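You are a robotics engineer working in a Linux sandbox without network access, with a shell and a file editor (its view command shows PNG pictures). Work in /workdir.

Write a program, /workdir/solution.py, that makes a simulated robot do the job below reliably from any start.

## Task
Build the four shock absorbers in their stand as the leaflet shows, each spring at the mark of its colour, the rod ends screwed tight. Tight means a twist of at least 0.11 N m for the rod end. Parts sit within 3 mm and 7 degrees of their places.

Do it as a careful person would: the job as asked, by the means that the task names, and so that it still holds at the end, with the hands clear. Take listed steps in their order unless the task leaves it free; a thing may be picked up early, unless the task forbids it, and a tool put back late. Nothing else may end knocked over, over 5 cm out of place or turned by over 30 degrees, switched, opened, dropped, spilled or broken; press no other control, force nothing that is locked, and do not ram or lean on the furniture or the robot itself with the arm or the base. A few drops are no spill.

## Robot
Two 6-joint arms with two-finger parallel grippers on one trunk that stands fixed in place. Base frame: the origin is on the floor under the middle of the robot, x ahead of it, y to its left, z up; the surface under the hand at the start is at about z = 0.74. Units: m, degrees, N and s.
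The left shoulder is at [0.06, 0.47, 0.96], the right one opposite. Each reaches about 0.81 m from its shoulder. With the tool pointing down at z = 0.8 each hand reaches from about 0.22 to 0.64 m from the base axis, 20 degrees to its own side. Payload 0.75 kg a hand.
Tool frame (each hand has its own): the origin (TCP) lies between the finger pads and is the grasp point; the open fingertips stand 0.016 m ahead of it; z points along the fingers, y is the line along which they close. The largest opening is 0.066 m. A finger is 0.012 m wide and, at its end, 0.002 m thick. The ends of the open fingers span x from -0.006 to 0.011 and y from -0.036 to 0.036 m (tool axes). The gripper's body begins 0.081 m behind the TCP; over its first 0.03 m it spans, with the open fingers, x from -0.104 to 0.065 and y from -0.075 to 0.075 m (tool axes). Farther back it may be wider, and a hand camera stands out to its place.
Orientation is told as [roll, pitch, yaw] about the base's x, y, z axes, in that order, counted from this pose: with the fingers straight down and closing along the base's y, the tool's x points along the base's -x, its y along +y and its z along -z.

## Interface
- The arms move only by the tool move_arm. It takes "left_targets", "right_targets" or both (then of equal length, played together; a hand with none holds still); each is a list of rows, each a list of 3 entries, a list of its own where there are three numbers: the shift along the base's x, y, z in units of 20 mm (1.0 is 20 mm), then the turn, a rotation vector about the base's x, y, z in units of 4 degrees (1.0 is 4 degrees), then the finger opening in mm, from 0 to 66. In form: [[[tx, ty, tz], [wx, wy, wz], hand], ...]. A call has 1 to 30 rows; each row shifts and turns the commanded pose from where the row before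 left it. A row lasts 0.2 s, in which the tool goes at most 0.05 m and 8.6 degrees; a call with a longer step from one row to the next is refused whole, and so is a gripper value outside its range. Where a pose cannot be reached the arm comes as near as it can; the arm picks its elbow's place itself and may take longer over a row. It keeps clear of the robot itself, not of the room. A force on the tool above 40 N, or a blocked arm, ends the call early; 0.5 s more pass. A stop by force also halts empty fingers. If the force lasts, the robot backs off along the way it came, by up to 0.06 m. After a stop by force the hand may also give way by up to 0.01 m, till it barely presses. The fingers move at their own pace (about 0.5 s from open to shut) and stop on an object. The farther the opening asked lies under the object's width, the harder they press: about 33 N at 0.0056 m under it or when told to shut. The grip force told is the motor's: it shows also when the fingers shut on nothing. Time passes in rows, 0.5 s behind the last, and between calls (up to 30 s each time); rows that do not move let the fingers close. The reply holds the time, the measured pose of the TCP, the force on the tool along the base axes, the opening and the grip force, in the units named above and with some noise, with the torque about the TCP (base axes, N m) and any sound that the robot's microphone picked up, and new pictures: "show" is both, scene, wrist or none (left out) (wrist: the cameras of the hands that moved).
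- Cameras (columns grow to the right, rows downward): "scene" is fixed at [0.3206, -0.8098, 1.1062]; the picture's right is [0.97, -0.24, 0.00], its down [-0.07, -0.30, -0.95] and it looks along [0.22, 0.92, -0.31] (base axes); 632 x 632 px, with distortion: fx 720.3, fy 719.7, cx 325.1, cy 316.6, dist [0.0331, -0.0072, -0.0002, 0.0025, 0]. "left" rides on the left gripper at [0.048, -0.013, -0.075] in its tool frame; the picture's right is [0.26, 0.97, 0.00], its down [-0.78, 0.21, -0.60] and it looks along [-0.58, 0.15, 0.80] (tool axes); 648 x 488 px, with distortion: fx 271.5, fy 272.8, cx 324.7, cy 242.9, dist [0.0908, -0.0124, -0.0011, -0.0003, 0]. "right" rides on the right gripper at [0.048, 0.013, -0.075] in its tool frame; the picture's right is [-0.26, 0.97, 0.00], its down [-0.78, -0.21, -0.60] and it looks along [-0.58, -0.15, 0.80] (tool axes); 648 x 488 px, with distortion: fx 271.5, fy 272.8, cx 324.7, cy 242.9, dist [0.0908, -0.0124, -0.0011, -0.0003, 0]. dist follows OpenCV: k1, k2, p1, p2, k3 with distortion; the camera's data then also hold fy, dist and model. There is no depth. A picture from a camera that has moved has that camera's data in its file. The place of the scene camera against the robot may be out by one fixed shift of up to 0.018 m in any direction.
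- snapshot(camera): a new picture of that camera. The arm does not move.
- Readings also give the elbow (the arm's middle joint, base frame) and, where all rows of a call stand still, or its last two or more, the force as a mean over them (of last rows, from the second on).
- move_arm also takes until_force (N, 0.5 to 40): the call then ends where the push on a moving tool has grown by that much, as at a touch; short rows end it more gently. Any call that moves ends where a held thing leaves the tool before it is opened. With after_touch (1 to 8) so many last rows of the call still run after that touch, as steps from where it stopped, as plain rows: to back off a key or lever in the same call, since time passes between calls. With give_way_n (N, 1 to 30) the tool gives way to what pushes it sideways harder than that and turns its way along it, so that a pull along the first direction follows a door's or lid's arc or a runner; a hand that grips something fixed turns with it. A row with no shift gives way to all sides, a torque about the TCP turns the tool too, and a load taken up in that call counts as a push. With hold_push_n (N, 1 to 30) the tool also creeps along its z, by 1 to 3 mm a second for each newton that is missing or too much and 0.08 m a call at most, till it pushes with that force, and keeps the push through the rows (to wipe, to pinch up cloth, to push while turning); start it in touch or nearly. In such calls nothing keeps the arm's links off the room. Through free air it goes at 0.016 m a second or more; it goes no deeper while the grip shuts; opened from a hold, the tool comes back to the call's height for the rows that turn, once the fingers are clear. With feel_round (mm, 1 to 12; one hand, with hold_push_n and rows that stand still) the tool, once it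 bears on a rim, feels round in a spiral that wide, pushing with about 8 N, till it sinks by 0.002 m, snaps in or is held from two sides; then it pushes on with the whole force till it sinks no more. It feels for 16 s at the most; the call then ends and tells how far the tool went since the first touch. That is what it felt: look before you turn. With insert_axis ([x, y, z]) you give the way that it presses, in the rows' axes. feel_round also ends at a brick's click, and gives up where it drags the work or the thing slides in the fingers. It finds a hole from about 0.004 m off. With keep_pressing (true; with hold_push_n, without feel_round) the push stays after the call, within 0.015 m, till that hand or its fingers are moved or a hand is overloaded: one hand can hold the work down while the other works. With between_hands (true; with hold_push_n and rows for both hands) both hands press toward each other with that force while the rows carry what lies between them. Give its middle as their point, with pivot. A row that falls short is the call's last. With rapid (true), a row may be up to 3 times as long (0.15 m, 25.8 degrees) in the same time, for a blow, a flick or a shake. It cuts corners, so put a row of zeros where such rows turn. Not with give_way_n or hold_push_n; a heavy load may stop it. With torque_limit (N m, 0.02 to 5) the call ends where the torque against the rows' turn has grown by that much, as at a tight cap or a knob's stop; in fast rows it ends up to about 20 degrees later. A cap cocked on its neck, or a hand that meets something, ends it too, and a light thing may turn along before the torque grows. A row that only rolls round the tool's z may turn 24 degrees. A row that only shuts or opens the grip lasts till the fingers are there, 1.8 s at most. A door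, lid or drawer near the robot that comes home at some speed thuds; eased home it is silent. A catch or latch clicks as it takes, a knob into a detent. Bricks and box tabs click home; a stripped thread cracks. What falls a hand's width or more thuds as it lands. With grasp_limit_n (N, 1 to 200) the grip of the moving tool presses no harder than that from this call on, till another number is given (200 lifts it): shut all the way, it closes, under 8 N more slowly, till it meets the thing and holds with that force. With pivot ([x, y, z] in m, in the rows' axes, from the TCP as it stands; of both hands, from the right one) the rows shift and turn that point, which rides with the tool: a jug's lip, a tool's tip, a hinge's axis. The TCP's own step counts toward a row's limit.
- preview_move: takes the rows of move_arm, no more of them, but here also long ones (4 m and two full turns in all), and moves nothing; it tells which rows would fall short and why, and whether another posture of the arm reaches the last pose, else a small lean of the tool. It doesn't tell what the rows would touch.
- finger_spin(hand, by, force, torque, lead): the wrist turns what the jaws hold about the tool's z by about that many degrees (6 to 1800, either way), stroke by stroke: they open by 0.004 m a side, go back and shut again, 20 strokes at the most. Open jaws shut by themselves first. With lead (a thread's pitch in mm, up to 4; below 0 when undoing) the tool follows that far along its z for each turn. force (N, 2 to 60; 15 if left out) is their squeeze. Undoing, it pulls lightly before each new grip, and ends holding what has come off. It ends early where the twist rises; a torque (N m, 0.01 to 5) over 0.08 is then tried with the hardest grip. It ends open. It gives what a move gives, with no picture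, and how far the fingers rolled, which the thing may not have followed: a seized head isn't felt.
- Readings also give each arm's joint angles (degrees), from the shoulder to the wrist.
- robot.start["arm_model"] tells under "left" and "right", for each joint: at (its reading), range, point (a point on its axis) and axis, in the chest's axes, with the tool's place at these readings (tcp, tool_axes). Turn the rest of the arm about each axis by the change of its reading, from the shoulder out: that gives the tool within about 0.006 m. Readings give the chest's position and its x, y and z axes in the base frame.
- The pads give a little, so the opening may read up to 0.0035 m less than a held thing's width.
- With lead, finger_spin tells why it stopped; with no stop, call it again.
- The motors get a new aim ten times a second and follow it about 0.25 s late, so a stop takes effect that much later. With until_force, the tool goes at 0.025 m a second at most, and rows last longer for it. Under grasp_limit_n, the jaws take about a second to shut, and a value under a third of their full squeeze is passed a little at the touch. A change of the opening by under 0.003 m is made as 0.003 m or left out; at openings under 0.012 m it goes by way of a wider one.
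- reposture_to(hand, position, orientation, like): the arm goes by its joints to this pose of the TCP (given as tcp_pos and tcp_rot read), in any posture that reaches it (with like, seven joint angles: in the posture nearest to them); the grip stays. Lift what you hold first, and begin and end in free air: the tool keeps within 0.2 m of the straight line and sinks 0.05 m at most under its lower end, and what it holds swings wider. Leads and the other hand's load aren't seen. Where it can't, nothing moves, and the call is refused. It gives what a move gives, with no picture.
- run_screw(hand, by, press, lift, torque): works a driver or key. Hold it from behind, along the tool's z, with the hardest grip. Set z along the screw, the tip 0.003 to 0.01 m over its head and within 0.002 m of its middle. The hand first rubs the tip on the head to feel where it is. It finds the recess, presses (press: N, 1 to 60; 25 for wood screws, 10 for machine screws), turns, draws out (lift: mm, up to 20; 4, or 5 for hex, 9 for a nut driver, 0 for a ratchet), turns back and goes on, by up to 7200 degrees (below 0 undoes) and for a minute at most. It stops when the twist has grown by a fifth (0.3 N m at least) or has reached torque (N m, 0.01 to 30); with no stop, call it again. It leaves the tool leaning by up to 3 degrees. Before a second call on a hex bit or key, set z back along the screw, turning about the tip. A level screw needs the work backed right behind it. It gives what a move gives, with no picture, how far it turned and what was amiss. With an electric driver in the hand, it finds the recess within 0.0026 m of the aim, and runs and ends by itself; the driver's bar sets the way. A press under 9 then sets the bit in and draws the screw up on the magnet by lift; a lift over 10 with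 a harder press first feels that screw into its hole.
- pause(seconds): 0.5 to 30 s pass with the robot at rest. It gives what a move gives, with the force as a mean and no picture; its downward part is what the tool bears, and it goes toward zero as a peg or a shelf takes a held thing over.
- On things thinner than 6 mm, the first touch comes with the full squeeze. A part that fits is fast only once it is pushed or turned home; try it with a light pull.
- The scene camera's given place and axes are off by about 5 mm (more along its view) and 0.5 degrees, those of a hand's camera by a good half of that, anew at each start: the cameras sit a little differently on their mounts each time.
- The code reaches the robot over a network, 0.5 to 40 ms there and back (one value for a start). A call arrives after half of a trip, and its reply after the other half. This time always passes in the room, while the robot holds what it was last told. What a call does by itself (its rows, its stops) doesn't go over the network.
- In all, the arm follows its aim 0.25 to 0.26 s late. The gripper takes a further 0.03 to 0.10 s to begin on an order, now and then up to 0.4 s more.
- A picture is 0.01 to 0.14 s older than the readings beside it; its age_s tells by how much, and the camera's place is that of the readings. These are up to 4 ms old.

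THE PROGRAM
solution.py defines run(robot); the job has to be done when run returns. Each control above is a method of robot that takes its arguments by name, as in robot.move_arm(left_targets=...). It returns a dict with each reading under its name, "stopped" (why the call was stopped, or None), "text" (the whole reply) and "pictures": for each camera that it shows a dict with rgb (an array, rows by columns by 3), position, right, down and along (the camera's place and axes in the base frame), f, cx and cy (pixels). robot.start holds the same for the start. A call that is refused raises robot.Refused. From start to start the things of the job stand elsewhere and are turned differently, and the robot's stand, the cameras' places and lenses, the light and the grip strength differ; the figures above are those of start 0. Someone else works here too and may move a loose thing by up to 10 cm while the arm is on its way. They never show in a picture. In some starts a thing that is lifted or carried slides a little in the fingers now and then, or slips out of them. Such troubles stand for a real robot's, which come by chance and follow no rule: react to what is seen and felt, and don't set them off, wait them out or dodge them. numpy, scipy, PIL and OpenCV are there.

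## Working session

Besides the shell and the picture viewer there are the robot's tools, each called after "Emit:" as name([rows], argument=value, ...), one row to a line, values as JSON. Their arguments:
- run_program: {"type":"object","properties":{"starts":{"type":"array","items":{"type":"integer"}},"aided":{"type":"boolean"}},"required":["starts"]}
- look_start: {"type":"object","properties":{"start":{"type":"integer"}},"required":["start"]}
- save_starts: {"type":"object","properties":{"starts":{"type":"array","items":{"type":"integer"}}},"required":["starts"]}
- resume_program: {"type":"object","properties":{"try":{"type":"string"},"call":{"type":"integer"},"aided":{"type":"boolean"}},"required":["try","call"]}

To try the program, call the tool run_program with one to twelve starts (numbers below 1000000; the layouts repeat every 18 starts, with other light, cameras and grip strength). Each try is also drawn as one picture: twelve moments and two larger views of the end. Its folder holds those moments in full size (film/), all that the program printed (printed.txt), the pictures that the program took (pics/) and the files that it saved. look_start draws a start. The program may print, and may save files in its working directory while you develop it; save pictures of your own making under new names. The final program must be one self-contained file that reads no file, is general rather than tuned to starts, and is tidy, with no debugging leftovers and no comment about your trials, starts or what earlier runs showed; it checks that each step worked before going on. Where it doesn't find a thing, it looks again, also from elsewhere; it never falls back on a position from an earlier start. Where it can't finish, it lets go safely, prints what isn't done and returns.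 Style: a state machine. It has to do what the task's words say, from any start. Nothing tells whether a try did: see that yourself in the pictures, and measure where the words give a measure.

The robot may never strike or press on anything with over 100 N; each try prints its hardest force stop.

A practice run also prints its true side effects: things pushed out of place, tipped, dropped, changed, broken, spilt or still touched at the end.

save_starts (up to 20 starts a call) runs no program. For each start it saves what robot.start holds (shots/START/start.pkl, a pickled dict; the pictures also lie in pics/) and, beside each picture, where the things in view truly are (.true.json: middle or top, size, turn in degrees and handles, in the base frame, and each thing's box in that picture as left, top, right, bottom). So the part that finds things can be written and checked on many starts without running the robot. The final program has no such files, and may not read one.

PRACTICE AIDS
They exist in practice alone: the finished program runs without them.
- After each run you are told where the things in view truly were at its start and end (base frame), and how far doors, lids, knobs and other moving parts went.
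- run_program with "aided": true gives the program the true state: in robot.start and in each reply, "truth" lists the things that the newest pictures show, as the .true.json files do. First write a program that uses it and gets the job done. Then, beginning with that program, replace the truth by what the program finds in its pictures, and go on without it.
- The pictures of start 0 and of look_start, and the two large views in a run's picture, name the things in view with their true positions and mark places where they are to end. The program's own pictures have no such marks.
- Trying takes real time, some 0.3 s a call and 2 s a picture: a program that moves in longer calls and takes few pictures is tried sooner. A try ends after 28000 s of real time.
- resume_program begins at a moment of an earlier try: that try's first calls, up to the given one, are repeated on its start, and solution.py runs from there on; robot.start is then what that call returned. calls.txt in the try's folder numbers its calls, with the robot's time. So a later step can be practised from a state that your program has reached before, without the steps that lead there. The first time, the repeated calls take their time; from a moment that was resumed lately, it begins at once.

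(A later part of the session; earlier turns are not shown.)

View /tmp/scenes0.png

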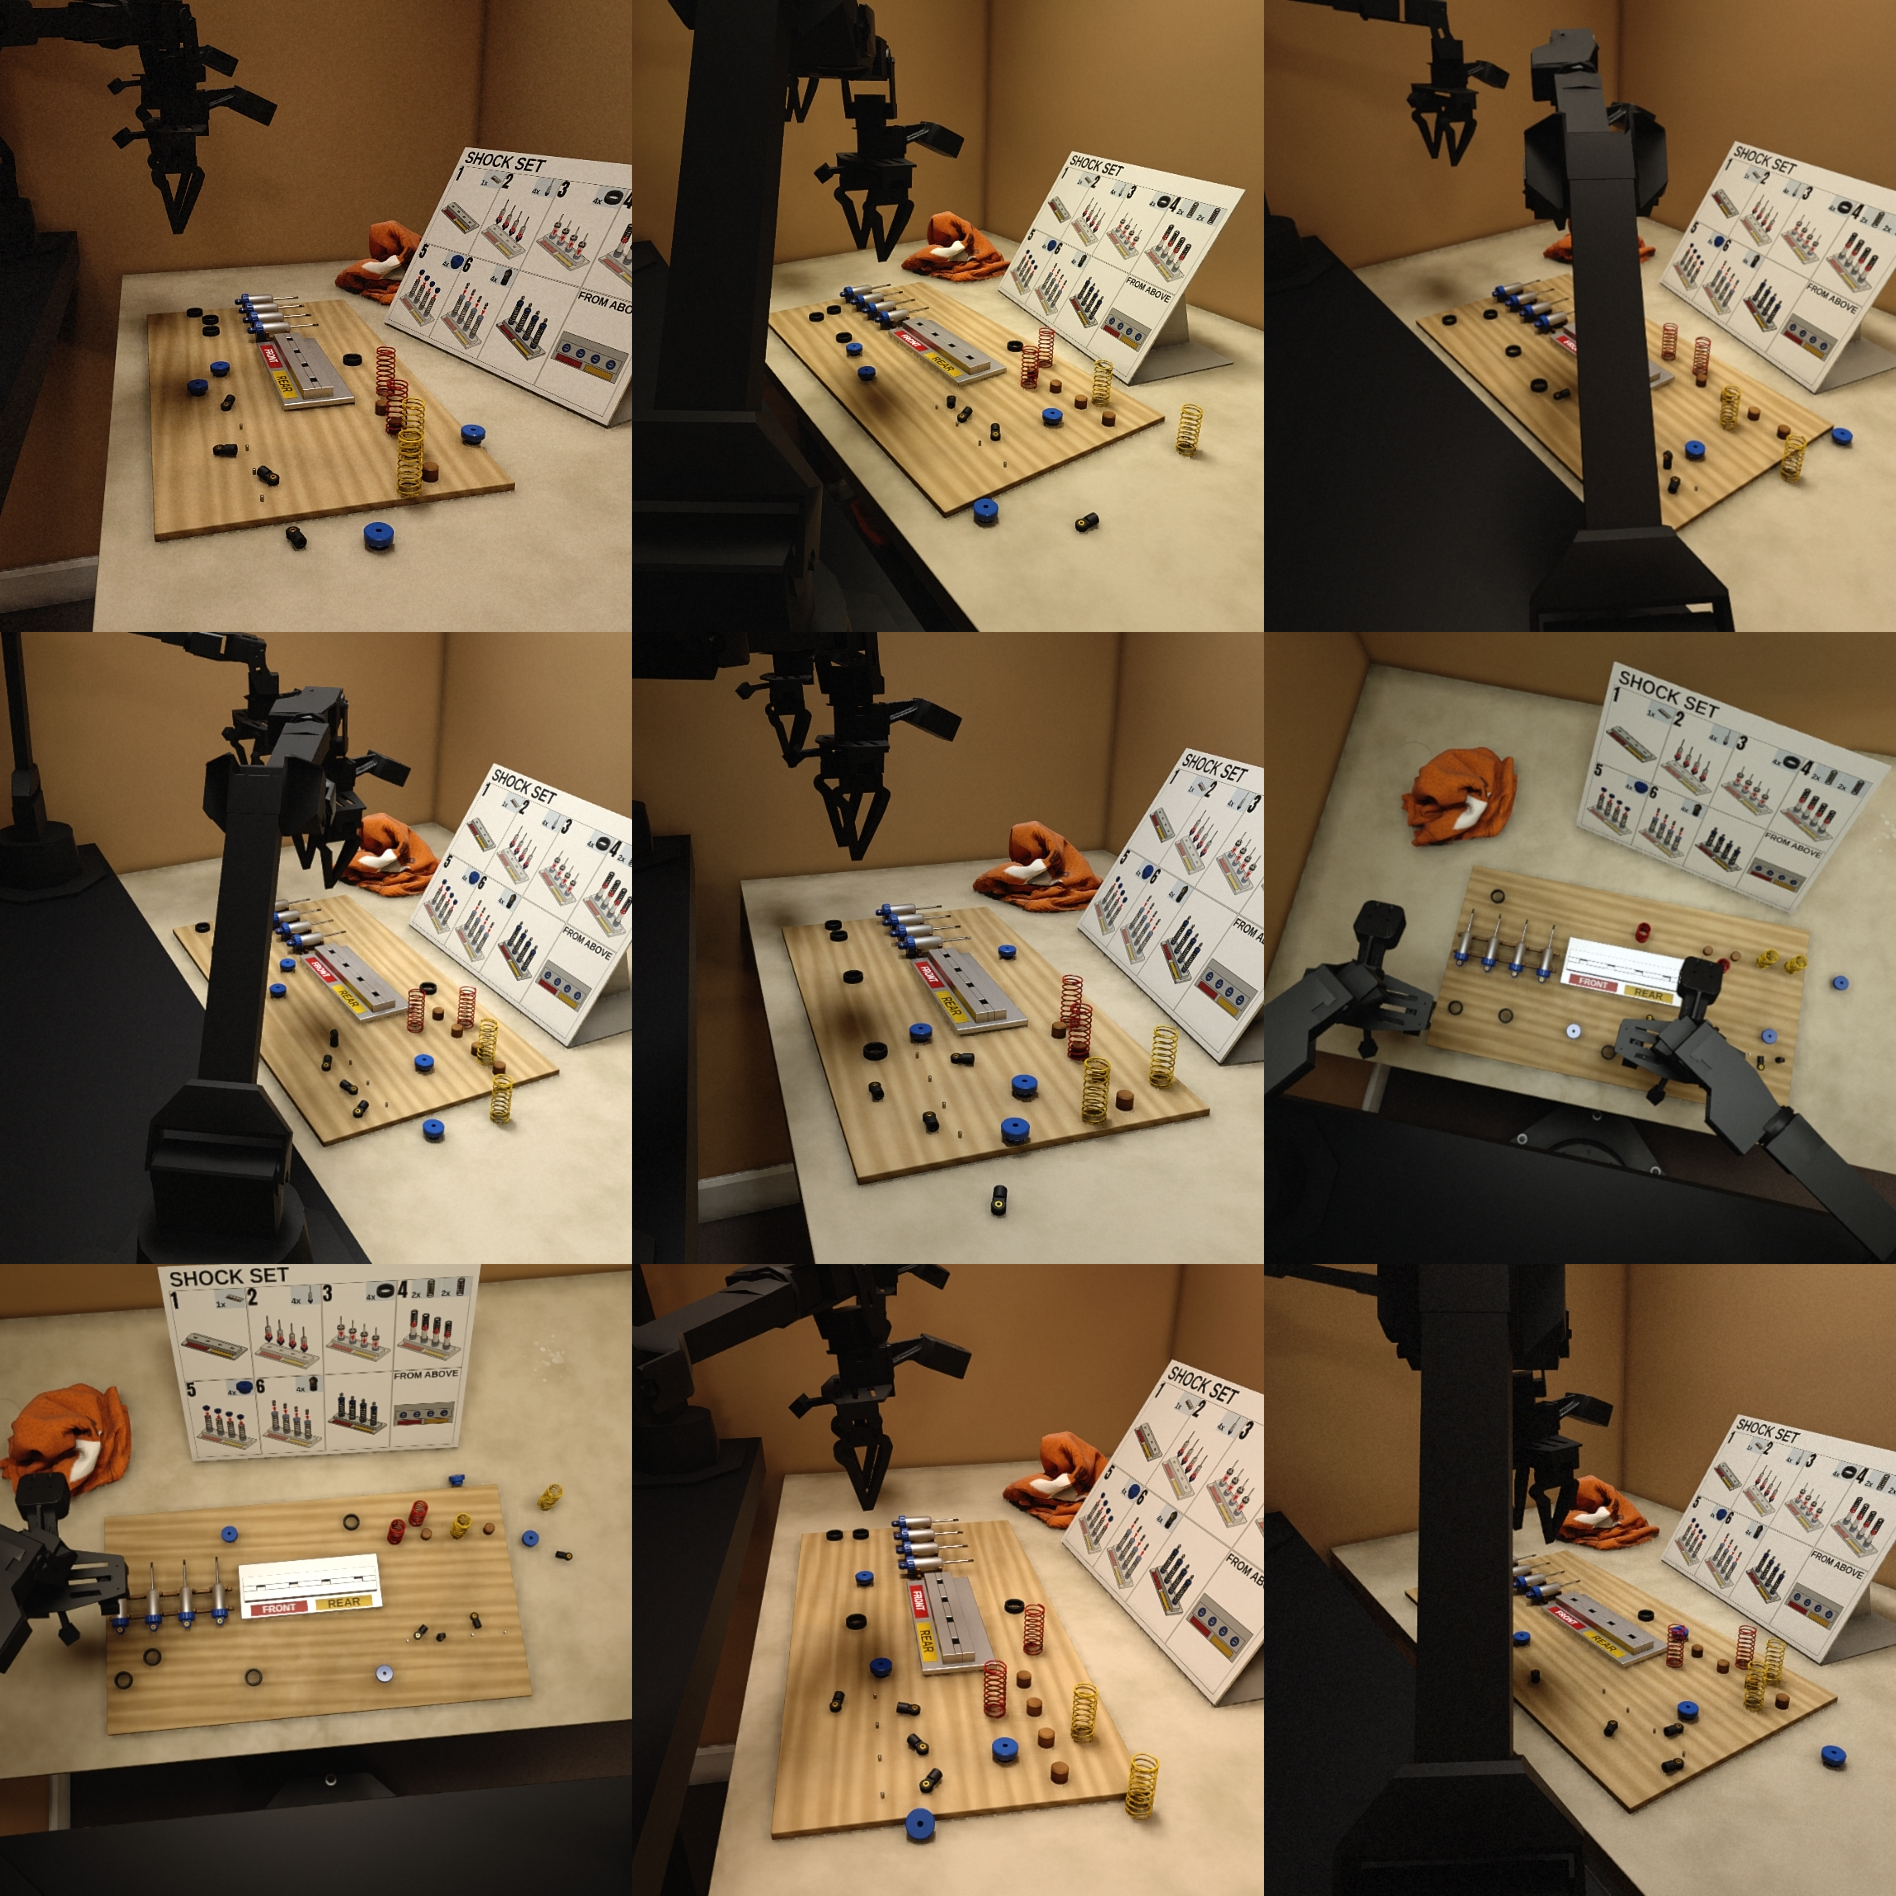

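View /tmp/scenes1.png

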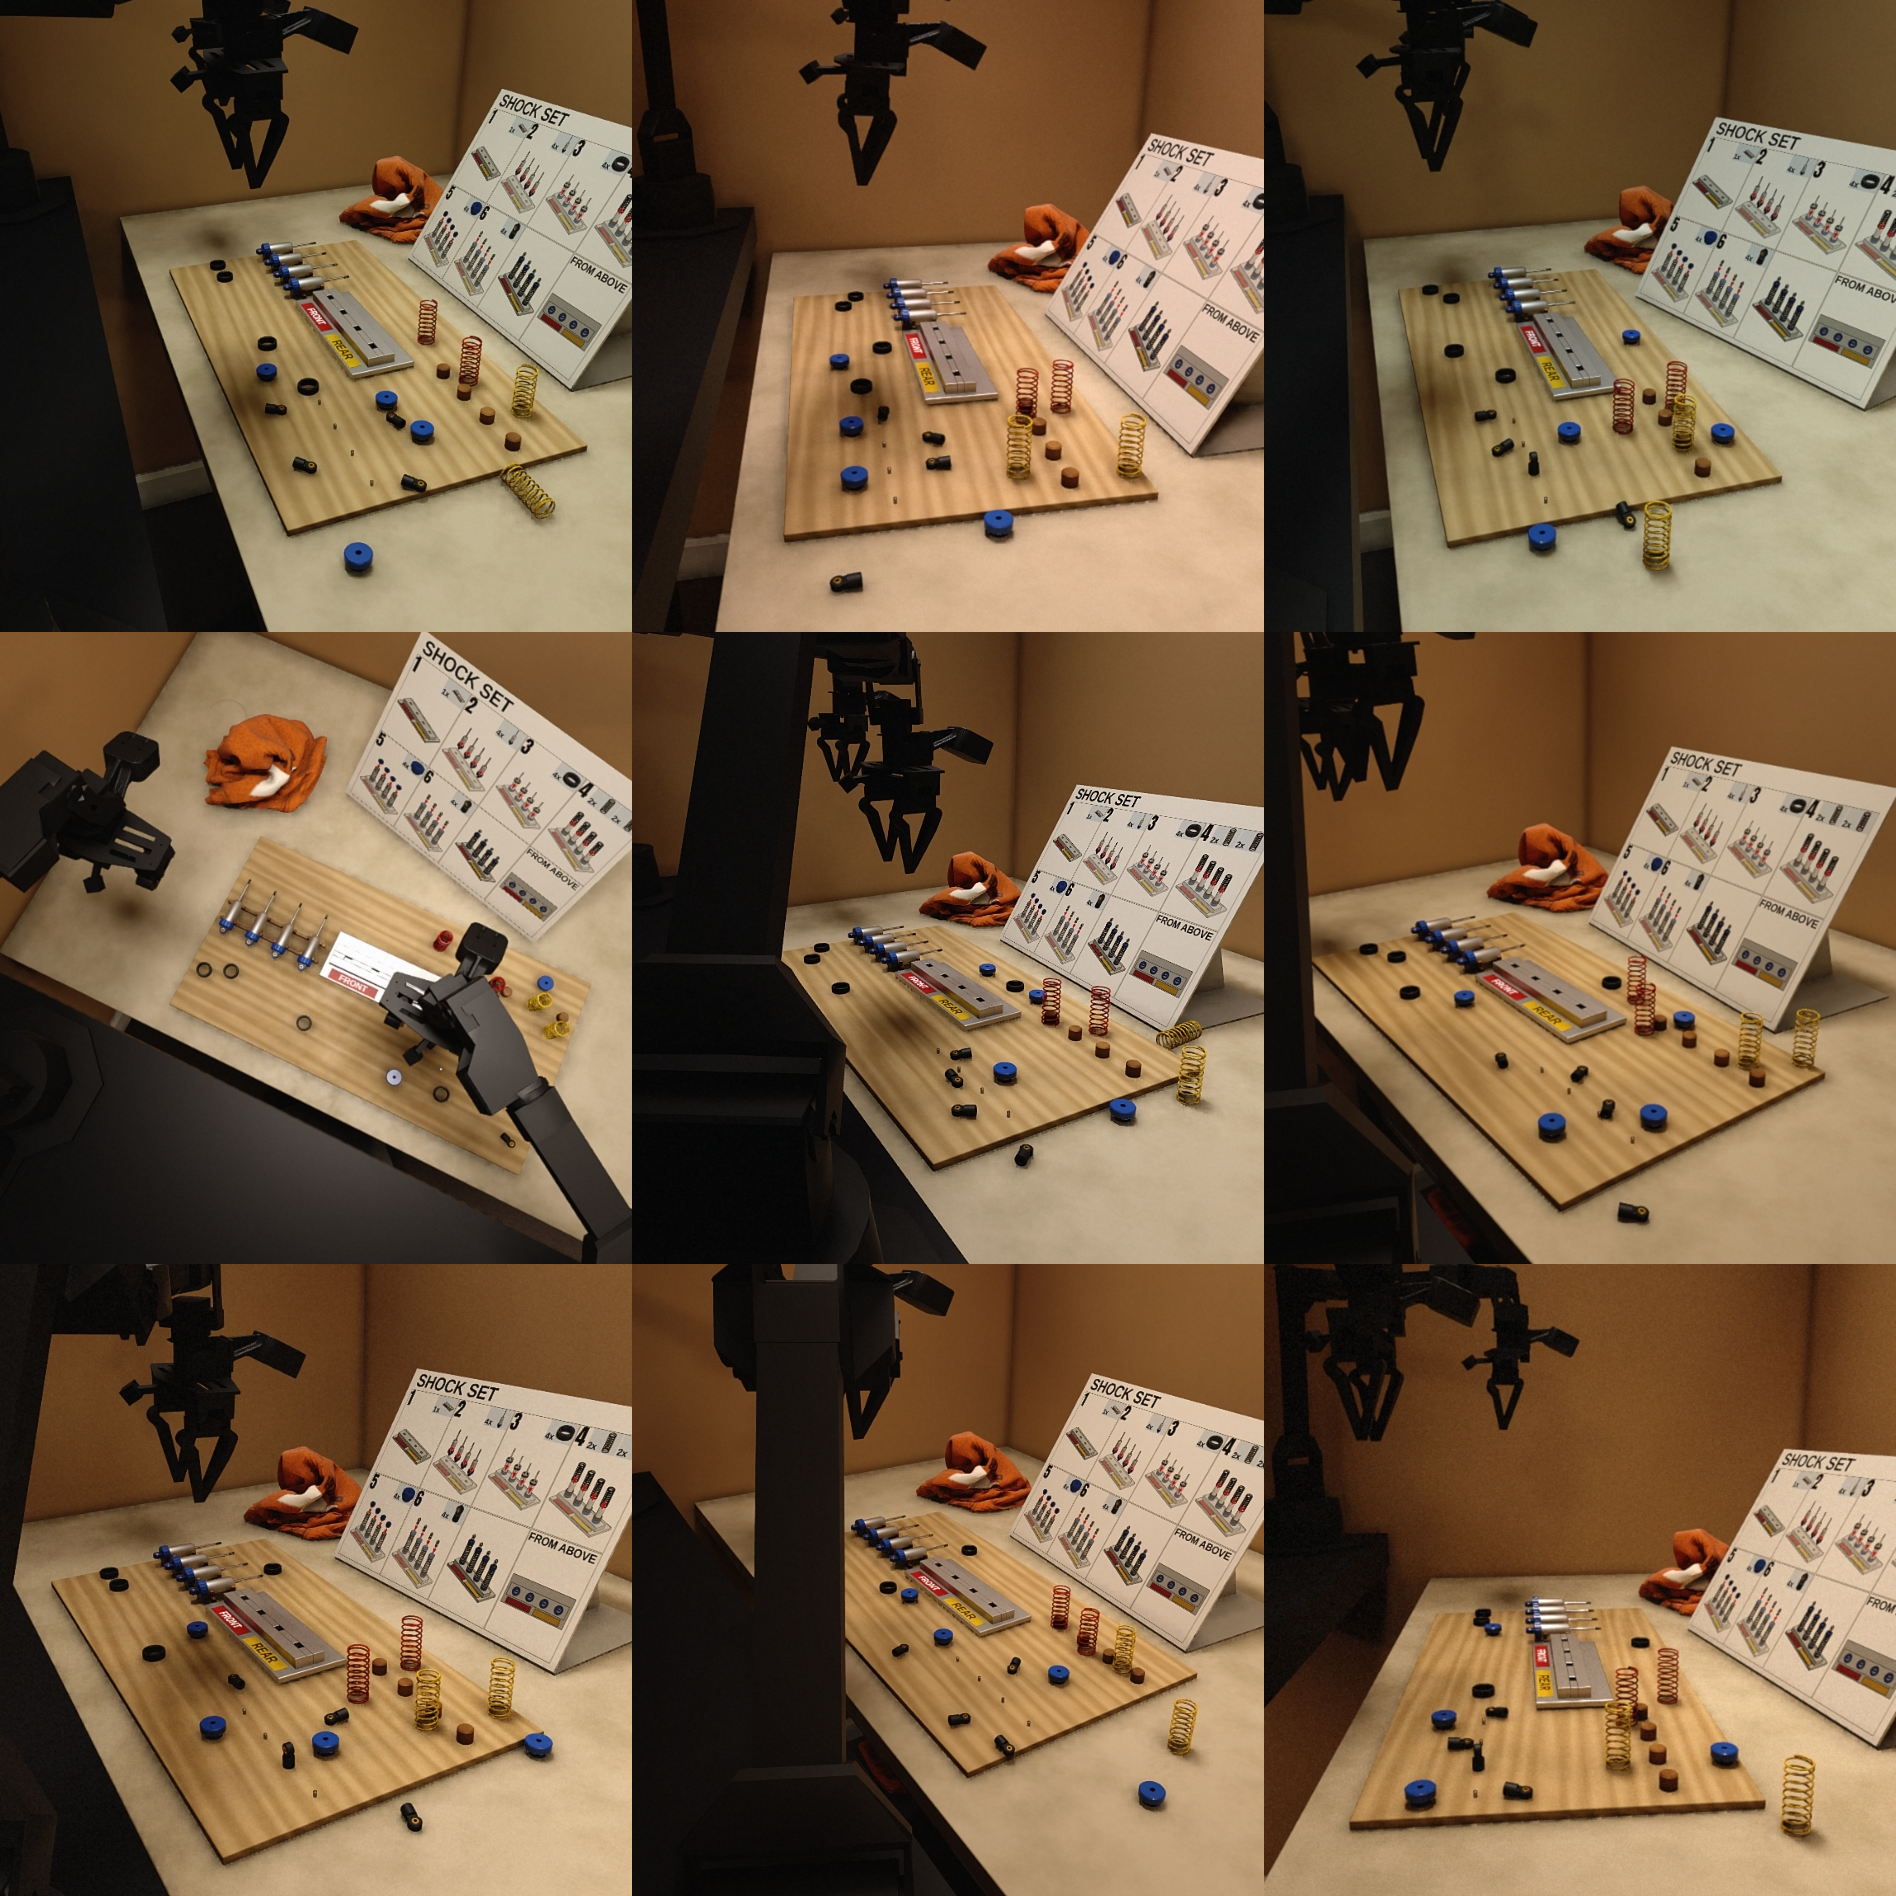

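```bash
cd /workdir; python3 -c "
import json,pickle
for s in range(18):
    seen={}
    for c in ['scene','left','right']:
        for t in json.load(open(f'shots/{s}/pics/000_{c}.true.json'))['things']:
            seen[(t['name'],tuple(t['centre']))]=t
    d=pickle.load(open(f'shots/{s}/start.pkl','rb'))
    print('START',s,d['left_tcp_pos'],d['right_tcp_pos'],'scene',d['pictures']['scene']['position'])
    import itertools
    for n,g in itertools.groupby(sorted(seen),key=lambda k:k[0]):
        print('  ',n[-6:],' '.join('(%.3f %.3f %.3f%s)'%(*k[1],(' T%d y%d'%(seen[k]['tilt'],seen[k]['yaw']) if seen[k]['tilt'] else '')) for k in g))
"
python3 -c "
from PIL import Image
im=Image.open('shots/6/pics/000_scene.png').crop((150,0,490,210)).resize((1700,1050),Image.LANCZOS); im.save('/tmp/a.png')
"
```

```text
START 0 [0.3364, 0.2478, 1.0159] [0.3519, -0.0057, 0.9612] scene [ 0.3206 -0.8098  1.1062]
   spring (0.525 -0.285 0.778) (0.552 -0.220 0.778) (0.552 -0.172 0.778) (0.572 -0.075 0.778)
   collar (0.372 0.290 0.753) (0.389 0.193 0.753) (0.393 0.247 0.753) (0.561 0.030 0.753)
   damper (0.489 0.146 0.766 T90 y-90) (0.489 0.194 0.766 T90 y-90) (0.489 0.242 0.766 T90 y-90) (0.489 0.290 0.766 T90 y-90)
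   ng cup (0.354 -0.019 0.756) (0.386 0.033 0.756) (0.478 -0.342 0.747) (0.622 -0.211 0.756)
START 1 [0.4156, 0.3766, 1.0796] [0.3481, -0.0503, 0.9626] scene [ 0.0386 -0.7043  1.1635]
   spring (0.530 -0.142 0.778) (0.580 -0.227 0.778) (0.589 -0.107 0.778) (0.595 -0.349 0.769)
   collar (0.372 0.242 0.753) (0.377 0.136 0.753) (0.410 0.256 0.753) (0.588 -0.039 0.753)
   damper (0.489 0.146 0.766 T90 y-90) (0.489 0.194 0.766 T90 y-90) (0.489 0.242 0.766 T90 y-90) (0.489 0.290 0.766 T90 y-90)
   ng cup (0.333 -0.314 0.747) (0.352 -0.001 0.756) (0.370 0.080 0.756) (0.495 -0.229 0.756)
START 2 [0.3431, 0.3205, 1.0256] [0.3526, -0.0176, 1.0009] scene [-0.0532 -0.6124  1.2685]
   spring (0.455 -0.314 0.769) (0.462 -0.210 0.778) (0.515 -0.042 0.778) (0.523 -0.102 0.778)
   collar (0.291 0.271 0.753) (0.308 0.012 0.753) (0.327 0.116 0.753) (0.358 0.246 0.753)
   damper (0.439 0.146 0.766 T90 y-90) (0.439 0.194 0.766 T90 y-90) (0.439 0.242 0.766 T90 y-90) (0.439 0.290 0.766 T90 y-90)
   ng cup (0.327 -0.094 0.756) (0.330 -0.135 0.756) (0.384 -0.225 0.756) (0.562 -0.314 0.747)
START 3 [0.4136, 0.3624, 0.9879] [0.352, -0.0212, 0.9818] scene [-0.0629 -0.9346  1.3936]
   spring (0.456 -0.286 0.769) (0.459 -0.085 0.778) (0.502 -0.189 0.778) (0.525 -0.107 0.778)
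   collar (0.292 0.337 0.753) (0.528 -0.004 0.753)
   od end (0.312 -0.114 0.754 T97 y-33) (0.342 -0.074 0.761)
   damper (0.439 0.196 0.766 T90 y-90) (0.439 0.244 0.766 T90 y-90) (0.439 0.292 0.766 T90 y-90) (0.439 0.340 0.766 T90 y-90)
   ng cup (0.324 0.079 0.756) (0.367 0.145 0.756) (0.371 -0.277 0.747) (0.422 -0.170 0.756)
START 4 [0.3314, 0.3042, 1.0096] [0.3514, -0.0218, 0.9621] scene [ 0.2215 -0.8081  1.1608]
   spring (0.516 -0.277 0.778) (0.552 -0.172 0.778) (0.575 -0.104 0.778) (0.606 -0.242 0.778)
   collar (0.352 -0.105 0.753) (0.365 0.091 0.753) (0.372 0.242 0.753) (0.372 0.290 0.753)
   damper (0.489 0.146 0.766 T90 y-90) (0.489 0.194 0.766 T90 y-90) (0.489 0.242 0.766 T90 y-90) (0.489 0.290 0.766 T90 y-90)
   ng cup (0.406 -0.087 0.756) (0.437 -0.284 0.756) (0.472 -0.220 0.756) (0.579 0.102 0.756)
START 5 [0.3288, 0.3105, 0.9912] [0.346, -0.0665, 0.9619] scene [0.2925 0.0228 1.7767]
   spring (0.521 -0.145 0.778) (0.552 -0.268 0.778) (0.552 -0.220 0.778) (0.555 -0.007 0.778)
   collar (0.347 0.011 0.753) (0.368 0.281 0.753) (0.372 0.194 0.753) (0.576 0.257 0.753)
   damper (0.489 0.146 0.766 T90 y-90) (0.489 0.194 0.766 T90 y-90) (0.489 0.242 0.766 T90 y-90) (0.489 0.290 0.766 T90 y-90)
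   ng cup (0.355 -0.053 0.756) (0.369 0.075 0.756) (0.427 -0.246 0.756) (0.543 -0.355 0.747)
START 6 [0.4231, 0.285, 0.9901] [0.3782, -0.6396, 0.9485] scene [0.1909 0.0287 1.8258]
   spring (0.552 -0.220 0.778) (0.552 -0.124 0.778) (0.578 -0.160 0.778) (0.589 -0.364 0.769)
   collar (0.359 0.104 0.753) (0.372 0.290 0.753) (0.402 0.248 0.753) (0.583 -0.061 0.753)
   damper (0.489 0.146 0.766 T90 y-90) (0.489 0.194 0.766 T90 y-90) (0.489 0.242 0.766 T90 y-90) (0.489 0.290 0.766 T90 y-90)
   ng cup (0.346 -0.084 0.756) (0.533 -0.330 0.747) (0.578 0.125 0.756) (0.639 -0.232 0.750 T62 y69)
START 7 [0.3749, 0.4401, 1.0018] [0.3515, -0.0025, 0.961] scene [ 0.3407 -0.692   1.2277]
   spring (0.462 -0.116 0.778) (0.527 -0.012 0.778) (0.539 -0.166 0.778) (0.562 -0.258 0.769)
   collar (0.299 0.340 0.753) (0.326 0.078 0.753) (0.339 0.338 0.753) (0.526 0.084 0.753)
   damper (0.439 0.196 0.766 T90 y-90) (0.439 0.244 0.766 T90 y-90) (0.439 0.292 0.766 T90 y-90) (0.439 0.340 0.766 T90 y-90)
   ng cup (0.340 0.183 0.756) (0.351 -0.031 0.756) (0.372 -0.253 0.750 T47 y-152) (0.459 -0.183 0.756)
START 8 [0.4453, 0.3701, 0.9951] [0.3477, -0.0499, 0.9618] scene [-0.0018 -0.6521  1.2068]
   spring (0.510 -0.124 0.778) (0.523 -0.249 0.778) (0.583 -0.226 0.778) (0.583 -0.180 0.778)
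   collar (0.362 0.088 0.753) (0.566 0.002 0.753)
   od end (0.339 -0.047 0.754 T97 y151) (0.354 -0.189 0.754 T97 y126)
   damper (0.489 0.146 0.766 T90 y-90) (0.489 0.194 0.766 T90 y-90) (0.489 0.242 0.766 T90 y-90) (0.489 0.290 0.766 T90 y-90)
   ng cup (0.370 0.043 0.756) (0.444 -0.219 0.756) (0.524 -0.359 0.747) (0.565 -0.075 0.756)
START 9 [0.4065, 0.334, 1.0147] [0.3435, -0.0751, 1.0229] scene [ 0.1672 -0.7344  1.2192]
   spring (0.526 -0.330 0.751 T90 y-180) (0.572 -0.044 0.778) (0.573 -0.147 0.778) (0.595 -0.222 0.778)
   collar (0.372 0.242 0.753) (0.372 0.290 0.753) (0.374 0.021 0.753) (0.390 -0.092 0.753)
   damper (0.489 0.146 0.766 T90 y-90) (0.489 0.194 0.766 T90 y-90) (0.489 0.242 0.766 T90 y-90) (0.489 0.290 0.766 T90 y-90)
   ng cup (0.344 -0.345 0.747) (0.352 -0.050 0.756) (0.461 -0.156 0.756) (0.472 -0.220 0.756)
START 10 [0.3931, 0.3125, 1.0812] [0.3468, -0.0594, 1.0105] scene [ 0.2794 -0.8161  1.1346]
   spring (0.460 -0.244 0.778) (0.496 -0.146 0.778) (0.540 -0.130 0.778) (0.562 -0.261 0.778)
   collar (0.322 0.242 0.753) (0.329 -0.039 0.753) (0.343 0.284 0.753) (0.364 0.071 0.753)
   damper (0.439 0.146 0.766 T90 y-90) (0.439 0.194 0.766 T90 y-90) (0.439 0.242 0.766 T90 y-90) (0.439 0.290 0.766 T90 y-90)
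   ng cup (0.307 0.028 0.756) (0.309 -0.235 0.756) (0.312 -0.139 0.756) (0.424 -0.312 0.747)
START 11 [0.3435, 0.2941, 1.0369] [0.286, -0.0347, 1.0355] scene [ 0.2122 -0.8037  1.1925]
   spring (0.415 -0.362 0.769) (0.453 -0.171 0.778) (0.502 -0.220 0.778) (0.523 -0.150 0.778)
   collar (0.295 0.286 0.753) (0.302 0.063 0.753) (0.322 0.242 0.753) (0.353 -0.023 0.753)
   damper (0.439 0.146 0.766 T90 y-90) (0.439 0.194 0.766 T90 y-90) (0.439 0.242 0.766 T90 y-90) (0.439 0.290 0.766 T90 y-90)
   ng cup (0.328 -0.313 0.747) (0.392 -0.172 0.756) (0.536 0.029 0.756) (0.547 -0.221 0.756)
START 12 [0.3647, 0.4101, 1.0359] [0.3519, -0.0101, 0.9611] scene [0.2215 0.0799 1.7504]
   spring (0.472 -0.209 0.778) (0.495 -0.096 0.778) (0.502 -0.170 0.778) (0.529 0.006 0.778)
   collar (0.307 -0.090 0.753) (0.314 0.153 0.753) (0.322 0.340 0.753) (0.339 0.299 0.753)
   damper (0.439 0.196 0.766 T90 y-90) (0.439 0.244 0.766 T90 y-90) (0.439 0.292 0.766 T90 y-90) (0.439 0.340 0.766 T90 y-90)
   ng cup (0.298 -0.012 0.756) (0.332 -0.223 0.756) (0.441 -0.098 0.756) (0.542 -0.173 0.756)
START 13 [0.435, 0.3965, 1.0244] [0.3504, -0.0347, 0.9617] scene [ 0.0404 -0.7017  1.1167]
   spring (0.502 -0.124 0.778) (0.525 -0.322 0.769) (0.536 -0.174 0.778) (0.611 -0.231 0.751 T90 y-85)
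   collar (0.307 0.105 0.753) (0.308 0.242 0.753) (0.339 0.288 0.753) (0.525 -0.012 0.753)
   damper (0.439 0.146 0.766 T90 y-90) (0.439 0.194 0.766 T90 y-90) (0.439 0.242 0.766 T90 y-90) (0.439 0.290 0.766 T90 y-90)
   ng cup (0.377 -0.209 0.756) (0.445 -0.313 0.747) (0.520 0.054 0.756) (0.526 -0.065 0.756)
START 14 [0.3516, 0.3033, 0.9858] [0.2849, -0.0427, 1.0563] scene [ 0.0296 -0.6965  1.1648]
   spring (0.531 -0.121 0.778) (0.571 -0.239 0.778) (0.574 -0.056 0.778) (0.621 -0.269 0.778)
   collar (0.359 0.123 0.753) (0.372 0.290 0.753) (0.392 0.240 0.753) (0.578 -0.003 0.753)
   damper (0.489 0.146 0.766 T90 y-90) (0.489 0.194 0.766 T90 y-90) (0.489 0.242 0.766 T90 y-90) (0.489 0.290 0.766 T90 y-90)
   ng cup (0.343 -0.215 0.756) (0.402 0.061 0.756) (0.425 -0.258 0.756) (0.577 -0.137 0.756)
START 15 [0.4151, 0.3627, 1.0673] [0.3519, -0.014, 0.9615] scene [ 0.0983 -0.7201  1.1823]
   spring (0.454 -0.157 0.778) (0.485 -0.231 0.778) (0.538 -0.131 0.778) (0.559 -0.250 0.778)
   collar (0.302 0.034 0.753) (0.322 0.242 0.753) (0.322 0.290 0.753) (0.526 0.186 0.753)
   damper (0.439 0.146 0.766 T90 y-90) (0.439 0.194 0.766 T90 y-90) (0.439 0.242 0.766 T90 y-90) (0.439 0.290 0.766 T90 y-90)
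   ng cup (0.302 -0.142 0.756) (0.363 0.056 0.756) (0.381 -0.218 0.756) (0.556 -0.308 0.747)
START 16 [0.3314, 0.3213, 0.9867] [0.2886, -0.0098, 1.0496] scene [ 0.0013 -0.6768  1.246 ]
   spring (0.510 -0.320 0.769) (0.542 -0.140 0.778) (0.552 -0.192 0.778) (0.552 -0.074 0.778)
   collar (0.372 0.292 0.753) (0.372 0.340 0.753) (0.403 0.136 0.753) (0.575 0.183 0.753)
   damper (0.489 0.196 0.766 T90 y-90) (0.489 0.244 0.766 T90 y-90) (0.489 0.292 0.766 T90 y-90) (0.489 0.340 0.766 T90 y-90)
   ng cup (0.399 -0.028 0.756) (0.415 0.092 0.756) (0.431 -0.358 0.747) (0.472 -0.170 0.756)
START 17 [0.4137, 0.3453, 1.0491] [0.2841, -0.0479, 1.0459] scene [ 0.4261 -0.813   1.0578]
   spring (0.515 -0.226 0.778) (0.536 -0.137 0.778) (0.589 -0.082 0.778) (0.640 -0.325 0.769)
   collar (0.372 0.242 0.753) (0.372 0.290 0.753) (0.388 -0.043 0.753) (0.592 0.115 0.753)
   damper (0.489 0.146 0.766 T90 y-90) (0.489 0.194 0.766 T90 y-90) (0.489 0.242 0.766 T90 y-90) (0.489 0.290 0.766 T90 y-90)
   ng cup (0.349 -0.272 0.756) (0.353 -0.127 0.756) (0.391 0.186 0.756) (0.611 -0.227 0.756)
```

View /tmp/a.png

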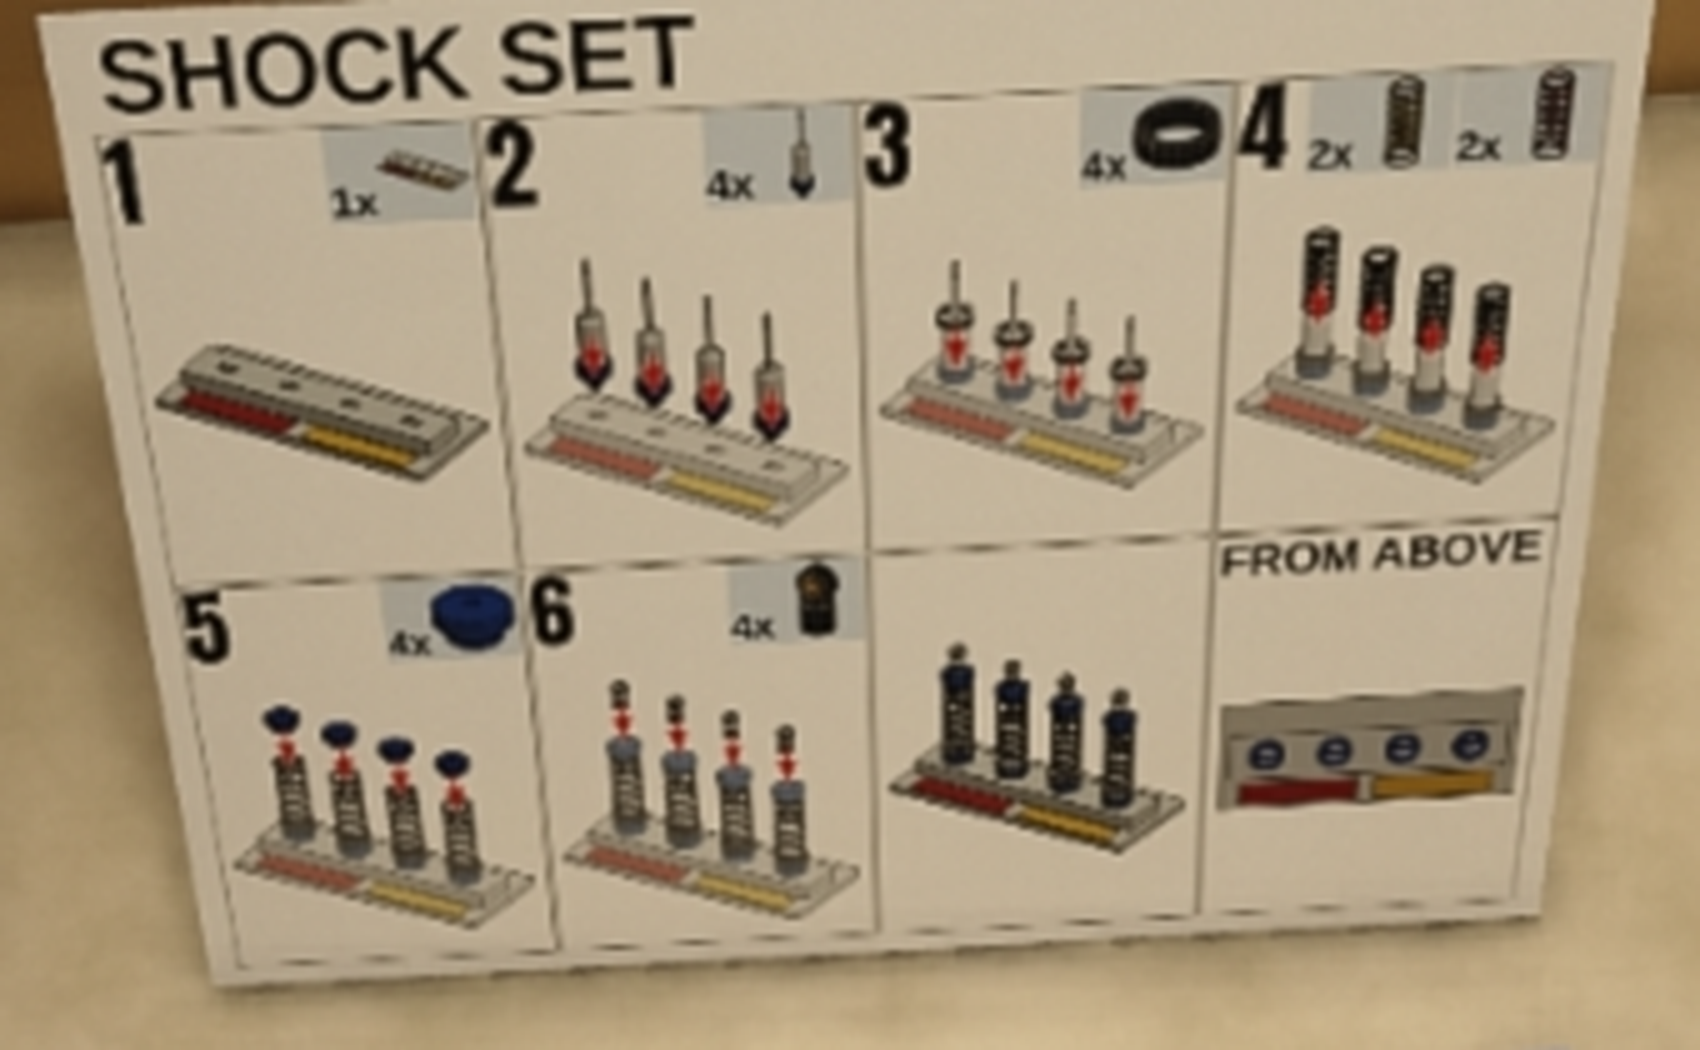

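```bash
mkdir -p /workdir/dev; cd /workdir; cat > dev/lib0.py <<'EOF'
import numpy as np, pickle, time
from scipy.spatial.transform import Rotation as Rot
R0=np.diag([-1.,1.,-1.])
def rpy(r): return Rot.from_euler('xyz',r,degrees=True).as_matrix()@R0
def torpy(R): return Rot.from_matrix(R@R0).as_euler('xyz',degrees=True)
def rv(v): return Rot.from_rotvec(np.radians(v)).as_matrix()
def torv(R): return np.degrees(Rot.from_matrix(R).as_rotvec())
np.set_printoptions(precision=4,suppress=True,linewidth=160)
class Dev:
    def __init__(s,robot):
        s.r=robot; s.last=robot.start; s.log=[]
        s.cmd={h:[np.array(s.last[h+'_tcp_pos']),rpy(s.last[h+'_tcp_rot'])] for h in('left','right')}
        s.g={h:s.last[h+'_grip_width']*1000 for h in('left','right')}
    def pose(s,h): return np.array(s.last[h+'_tcp_pos']),rpy(s.last[h+'_tcp_rot'])
    def note(s,tag,rep):
        s.last=rep; s.log.append(dict(tag=tag,rep=rep,cmd={h:[a.copy() for a in v] for h,v in s.cmd.items()}))
        return rep
    def go(s,h,p=None,R=None,g=None,step=0.03,astep=7,hold=0,tag='',show=None,**kw):
        p0,Ra=s.cmd[h]
        p=p0 if p is None else np.array(p,float); R=Ra if R is None else R
        if g is not None: s.g[h]=g
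        d=p-p0; w=torv(R@Ra.T)
        n=int(max(1,np.ceil(np.linalg.norm(d)/step),np.ceil(np.linalg.norm(w)/astep)))
        rows=[[list(d/n/0.02),list(w/n/4),s.g[h]]]*n+[[[0,0,0],[0,0,0],s.g[h]]]*hold
        s.cmd[h]=[p,R]
        while rows:
            a={h+'_targets':rows[:30]}; rows=rows[30:]
            if show and not rows: a['show']=show
            rep=s.note(tag,s.r.move_arm(**a,**kw))
            if rep['stopped']: print('STOP',rep['stopped']); break
        return rep
    def pr(s,h,tag=''):
        p,R=s.pose(h); r=s.last
        print(tag,'t=%.1f'%r['clock'],h[0],'p',p,'err mm',((p-s.cmd[h][0])*1000).round(1),'rot',r[h+'_tcp_rot'],'F',r[h+'_ft_force'],'M',r[h+'_moment'],'w',r[h+'_grip_width'],r[h+'_gripper_force'])
    def save(s,name='log.pkl'): pickle.dump(s.log,open(name,'wb'))
EOF
cat > dev/e1.py <<'EOF'
def run(robot):
    D=Dev(robot); t0=time.time()
    print(robot.start.keys())
    D.go('right',[0.45,-0.05,0.90],rpy([0,0,0]),hold=2,show='wrist',tag='stand'); D.pr('right'); print(D.last['text'][:1500]); print(D.last.keys())
    for i in range(3):
        D.go('right',hold=2); D.pr('right','hold')
    for ax in range(3):
        for sg in (1,-1):
            for i in range(8):
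                p=D.cmd['right'][0].copy(); p[ax]+=sg*0.001
                D.go('right',p); D.pr('right','ax%d %d'%(ax,sg))
    print('time',time.time()-t0)
    D.go('right',[0.46,-0.0,0.83],rpy([0,0,0]),hold=2,show='wrist',tag='stand2'); D.pr('right')
    D.go('right',[0.40,-0.16,0.86],hold=2,show='wrist',tag='rodends'); D.pr('right')
    D.go('right',[0.39,-0.16,0.79],hold=2,show='wrist',tag='rodends'); D.pr('right')
    D.go('right',[0.39,-0.16,0.88],hold=2); D.pr('right')
    D.go('right',[0.55,-0.19,0.85],hold=2,show='wrist',tag='springs'); D.pr('right')
    D.go('right',[0.40,-0.3,0.95],hold=2); D.pr('right')
    D.go('left',[0.47,0.22,0.88],rpy([0,0,0]),hold=2,show='wrist',tag='dampers'); D.pr('left')
    D.go('left',[0.47,0.22,0.82],rpy([0,0,0]),hold=2,show='wrist',tag='dampers'); D.pr('left')
    D.go('left',[0.39,0.19,0.80],rpy([0,0,0]),hold=2,show='wrist',tag='collar'); D.pr('left')
    D.go('left',[0.39,0.19,0.90],g=20,hold=2,show='wrist',tag='collar'); D.pr('left')
    D.go('left',g=0,hold=3,show='both',tag='collar'); D.pr('left')
    print('time',time.time()-t0)
    D.save()
EOF
cat dev/lib0.py dev/e1.py > solution.py
```

```text
(no output)
```

Emit:
run_program(starts=[0], aided=true)

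```text
start 0: the program ran to its end; ended at 61 s after 63 calls; force stops 0; side effects: none; picture: runs/002_start0/film.png
truly, at the start (base frame, m): shock damper middle [0.489, 0.146, 0.766], turned -90.0 degrees; preload collar middle [0.389, 0.193, 0.753], turned -85.0 degrees; coil spring middle [0.572, -0.075, 0.778], turned -75.0 degrees; spring cup middle [0.386, 0.033, 0.756], turned 118.0 degrees; shock damper middle [0.489, 0.194, 0.766], turned -90.0 degrees; preload collar middle [0.561, 0.03, 0.753], turned 138.0 degrees; coil spring middle [0.552, -0.172, 0.778], turned -90.0 degrees; spring cup middle [0.354, -0.019, 0.756], turned -120.0 degrees; shock damper middle [0.489, 0.242, 0.766], turned -90.0 degrees; preload collar middle [0.393, 0.247, 0.753], turned 37.0 degrees; coil spring middle [0.552, -0.22, 0.778], turned -90.0 degrees; spring cup middle [0.622, -0.211, 0.756], turned -2.0 degrees; shock damper middle [0.489, 0.29, 0.766], turned -90.0 degrees; preload collar middle [0.372, 0.29, 0.753], turned -90.0 degrees; coil spring middle [0.525, -0.285, 0.778], turned 163.0 degrees; spring cup middle [0.478, -0.342, 0.747], turned -9.0 degrees
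truly, at the end (base frame, m): shock damper middle [0.489, 0.146, 0.766], turned -90.0 degrees; preload collar middle [0.389, 0.193, 0.753], turned -85.0 degrees; coil spring middle [0.572, -0.075, 0.778], turned -75.0 degrees; spring cup middle [0.386, 0.033, 0.756], turned 118.0 degrees; shock damper middle [0.489, 0.194, 0.766], turned -90.0 degrees; preload collar middle [0.561, 0.03, 0.753], turned 138.0 degrees; coil spring middle [0.552, -0.172, 0.778], turned -90.0 degrees; spring cup middle [0.354, -0.019, 0.756], turned -120.0 degrees; shock damper middle [0.489, 0.242, 0.766], turned -90.0 degrees; preload collar middle [0.393, 0.247, 0.753], turned 37.0 degrees; coil spring middle [0.552, -0.22, 0.778], turned -90.0 degrees; spring cup middle [0.622, -0.211, 0.756], turned -2.0 degrees; shock damper middle [0.489, 0.29, 0.766], turned -90.0 degrees; preload collar middle [0.372, 0.29, 0.753], turned -90.0 degrees; coil spring middle [0.525, -0.285, 0.778], turned 163.0 degrees; spring cup middle [0.478, -0.342, 0.747], turned -9.0 degrees
-1.8 -10.6] rot [-0.6, 1.1, 0.0] F [11.8, 13.8, -0.3] M [-0.24, 0.16, 0.0] w 0.066 0.1
ax2 -1 t=37.4 r p [ 0.4469 -0.0517  0.8956] err mm [-3.1 -1.7 -9.4] rot [-0.6, 1.1, 0.0] F [2.3, 4.4, -2.9] M [-0.16, 0.12, -0.05] w 0.066 0.0
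ax2 -1 t=38.1 r p [ 0.4472 -0.0514  0.8958] err mm [-2.8 -1.4 -8.2] rot [-0.5, 1.0, 0.0] F [10.7, 12.5, -0.4] M [-0.21, 0.19, 0.03] w 0.066 0.1
ax2 -1 t=38.8 r p [ 0.4476 -0.0511  0.896 ] err mm [-2.4 -1.1 -7. ] rot [-0.4, 0.9, 0.0] F [7.4, 6.6, -0.2] M [-0.21, 0.16, 0.0] w 0.066 0.1
ax2 -1 t=39.6 r p [ 0.4481 -0.0504  0.8961] err mm [-1.9 -0.4 -5.9] rot [-0.1, 0.7, 0.0] F [14.7, 15.8, 2.0] M [-0.26, 0.18, -0.03] w 0.066 0.1
ax2 -1 t=40.3 r p [ 0.448  -0.0507  0.8942] err mm [-2.  -0.7 -6.8] rot [-0.2, 0.7, 0.0] F [17.2, 19.9, 2.1] M [-0.27, 0.2, 0.0] w 0.066 0.0
ax2 -1 t=41.0 r p [ 0.4475 -0.0511  0.8926] err mm [-2.5 -1.1 -7.4] rot [-0.2, 0.8, 0.0] F [18.4, 20.9, 1.4] M [-0.22, 0.16, -0.08] w 0.066 0.1
time 46.39887022972107
 t=42.4 r p [ 0.4558 -0.0167  0.8532] err mm [ -4.2 -16.7  23.2] rot [1.0, -0.3, 0.1] F [0.9, -0.6, 0.5] M [0.25, -0.18, 0.01] w 0.066 0.0
 t=44.8 r p [ 0.3915 -0.1786  0.8787] err mm [ -8.5 -18.6  18.7] rot [-0.3, 1.0, -0.1] F [8.1, 7.5, -3.6] M [-0.29, 0.16, 0.03] w 0.066 0.1
 t=46.3 r p [ 0.3875 -0.1785  0.8225] err mm [ -2.5 -18.5  32.5] rot [1.0, -0.4, 0.0] F [2.2, 2.2, 5.2] M [-0.3, 0.19, 0.09] w 0.066 0.1
 t=47.9 r p [ 0.3829 -0.1799  0.8949] err mm [ -7.1 -19.9  14.9] rot [-0.2, 1.3, -0.1] F [0.5, -1.1, -8.3] M [0.26, -0.18, -0.01] w 0.066 0.1
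 t=50.0 r p [ 0.5428 -0.2082  0.8768] err mm [ -7.2 -18.2  26.8] rot [0.8, 0.4, -0.3] F [-19.1, -10.1, -1.9] M [0.08, -0.34, 0.04] w 0.066 0.0
 t=52.5 r p [ 0.3974 -0.313   0.9737] err mm [ -2.6 -13.   23.7] rot [0.8, 0.4, -0.1] F [12.3, 6.7, 0.7] M [0.02, -0.33, 0.02] w 0.066 0.1
 t=54.9 l p [0.4649 0.2203 0.8808] err mm [-5.1  0.3  0.8] rot [0.1, 0.3, 0.3] F [-11.5, 6.8, 0.5] M [0.08, 0.36, 0.06] w 0.066 0.0
 t=56.4 l p [0.471  0.2172 0.8251] err mm [ 1.  -2.8  5.1] rot [-0.4, -0.5, 0.3] F [2.8, -0.9, 5.4] M [0.13, 0.35, 0.06] w 0.066 0.0
 t=58.0 l p [0.3861 0.1932 0.791 ] err mm [-3.9  3.2 -9. ] rot [0.6, 0.6, 0.1] F [11.0, -9.3, -6.2] M [0.14, 0.35, 0.07] w 0.066 0.1
 t=59.8 l p [0.3853 0.1928 0.8897] err mm [ -4.7   2.8 -10.3] rot [0.8, 1.0, -0.1] F [0.0, 0.0, -8.2] M [-0.29, -0.23, 0.04] w 0.0198 0.1
 t=61.3 l p [0.386  0.1921 0.8918] err mm [-4.   2.1 -8.2] rot [0.7, 1.0, -0.1] F [-0.8, 0.0, -5.5] M [-0.28, -0.24, 0.03] w 0.0 25.7
time 79.24062323570251
```

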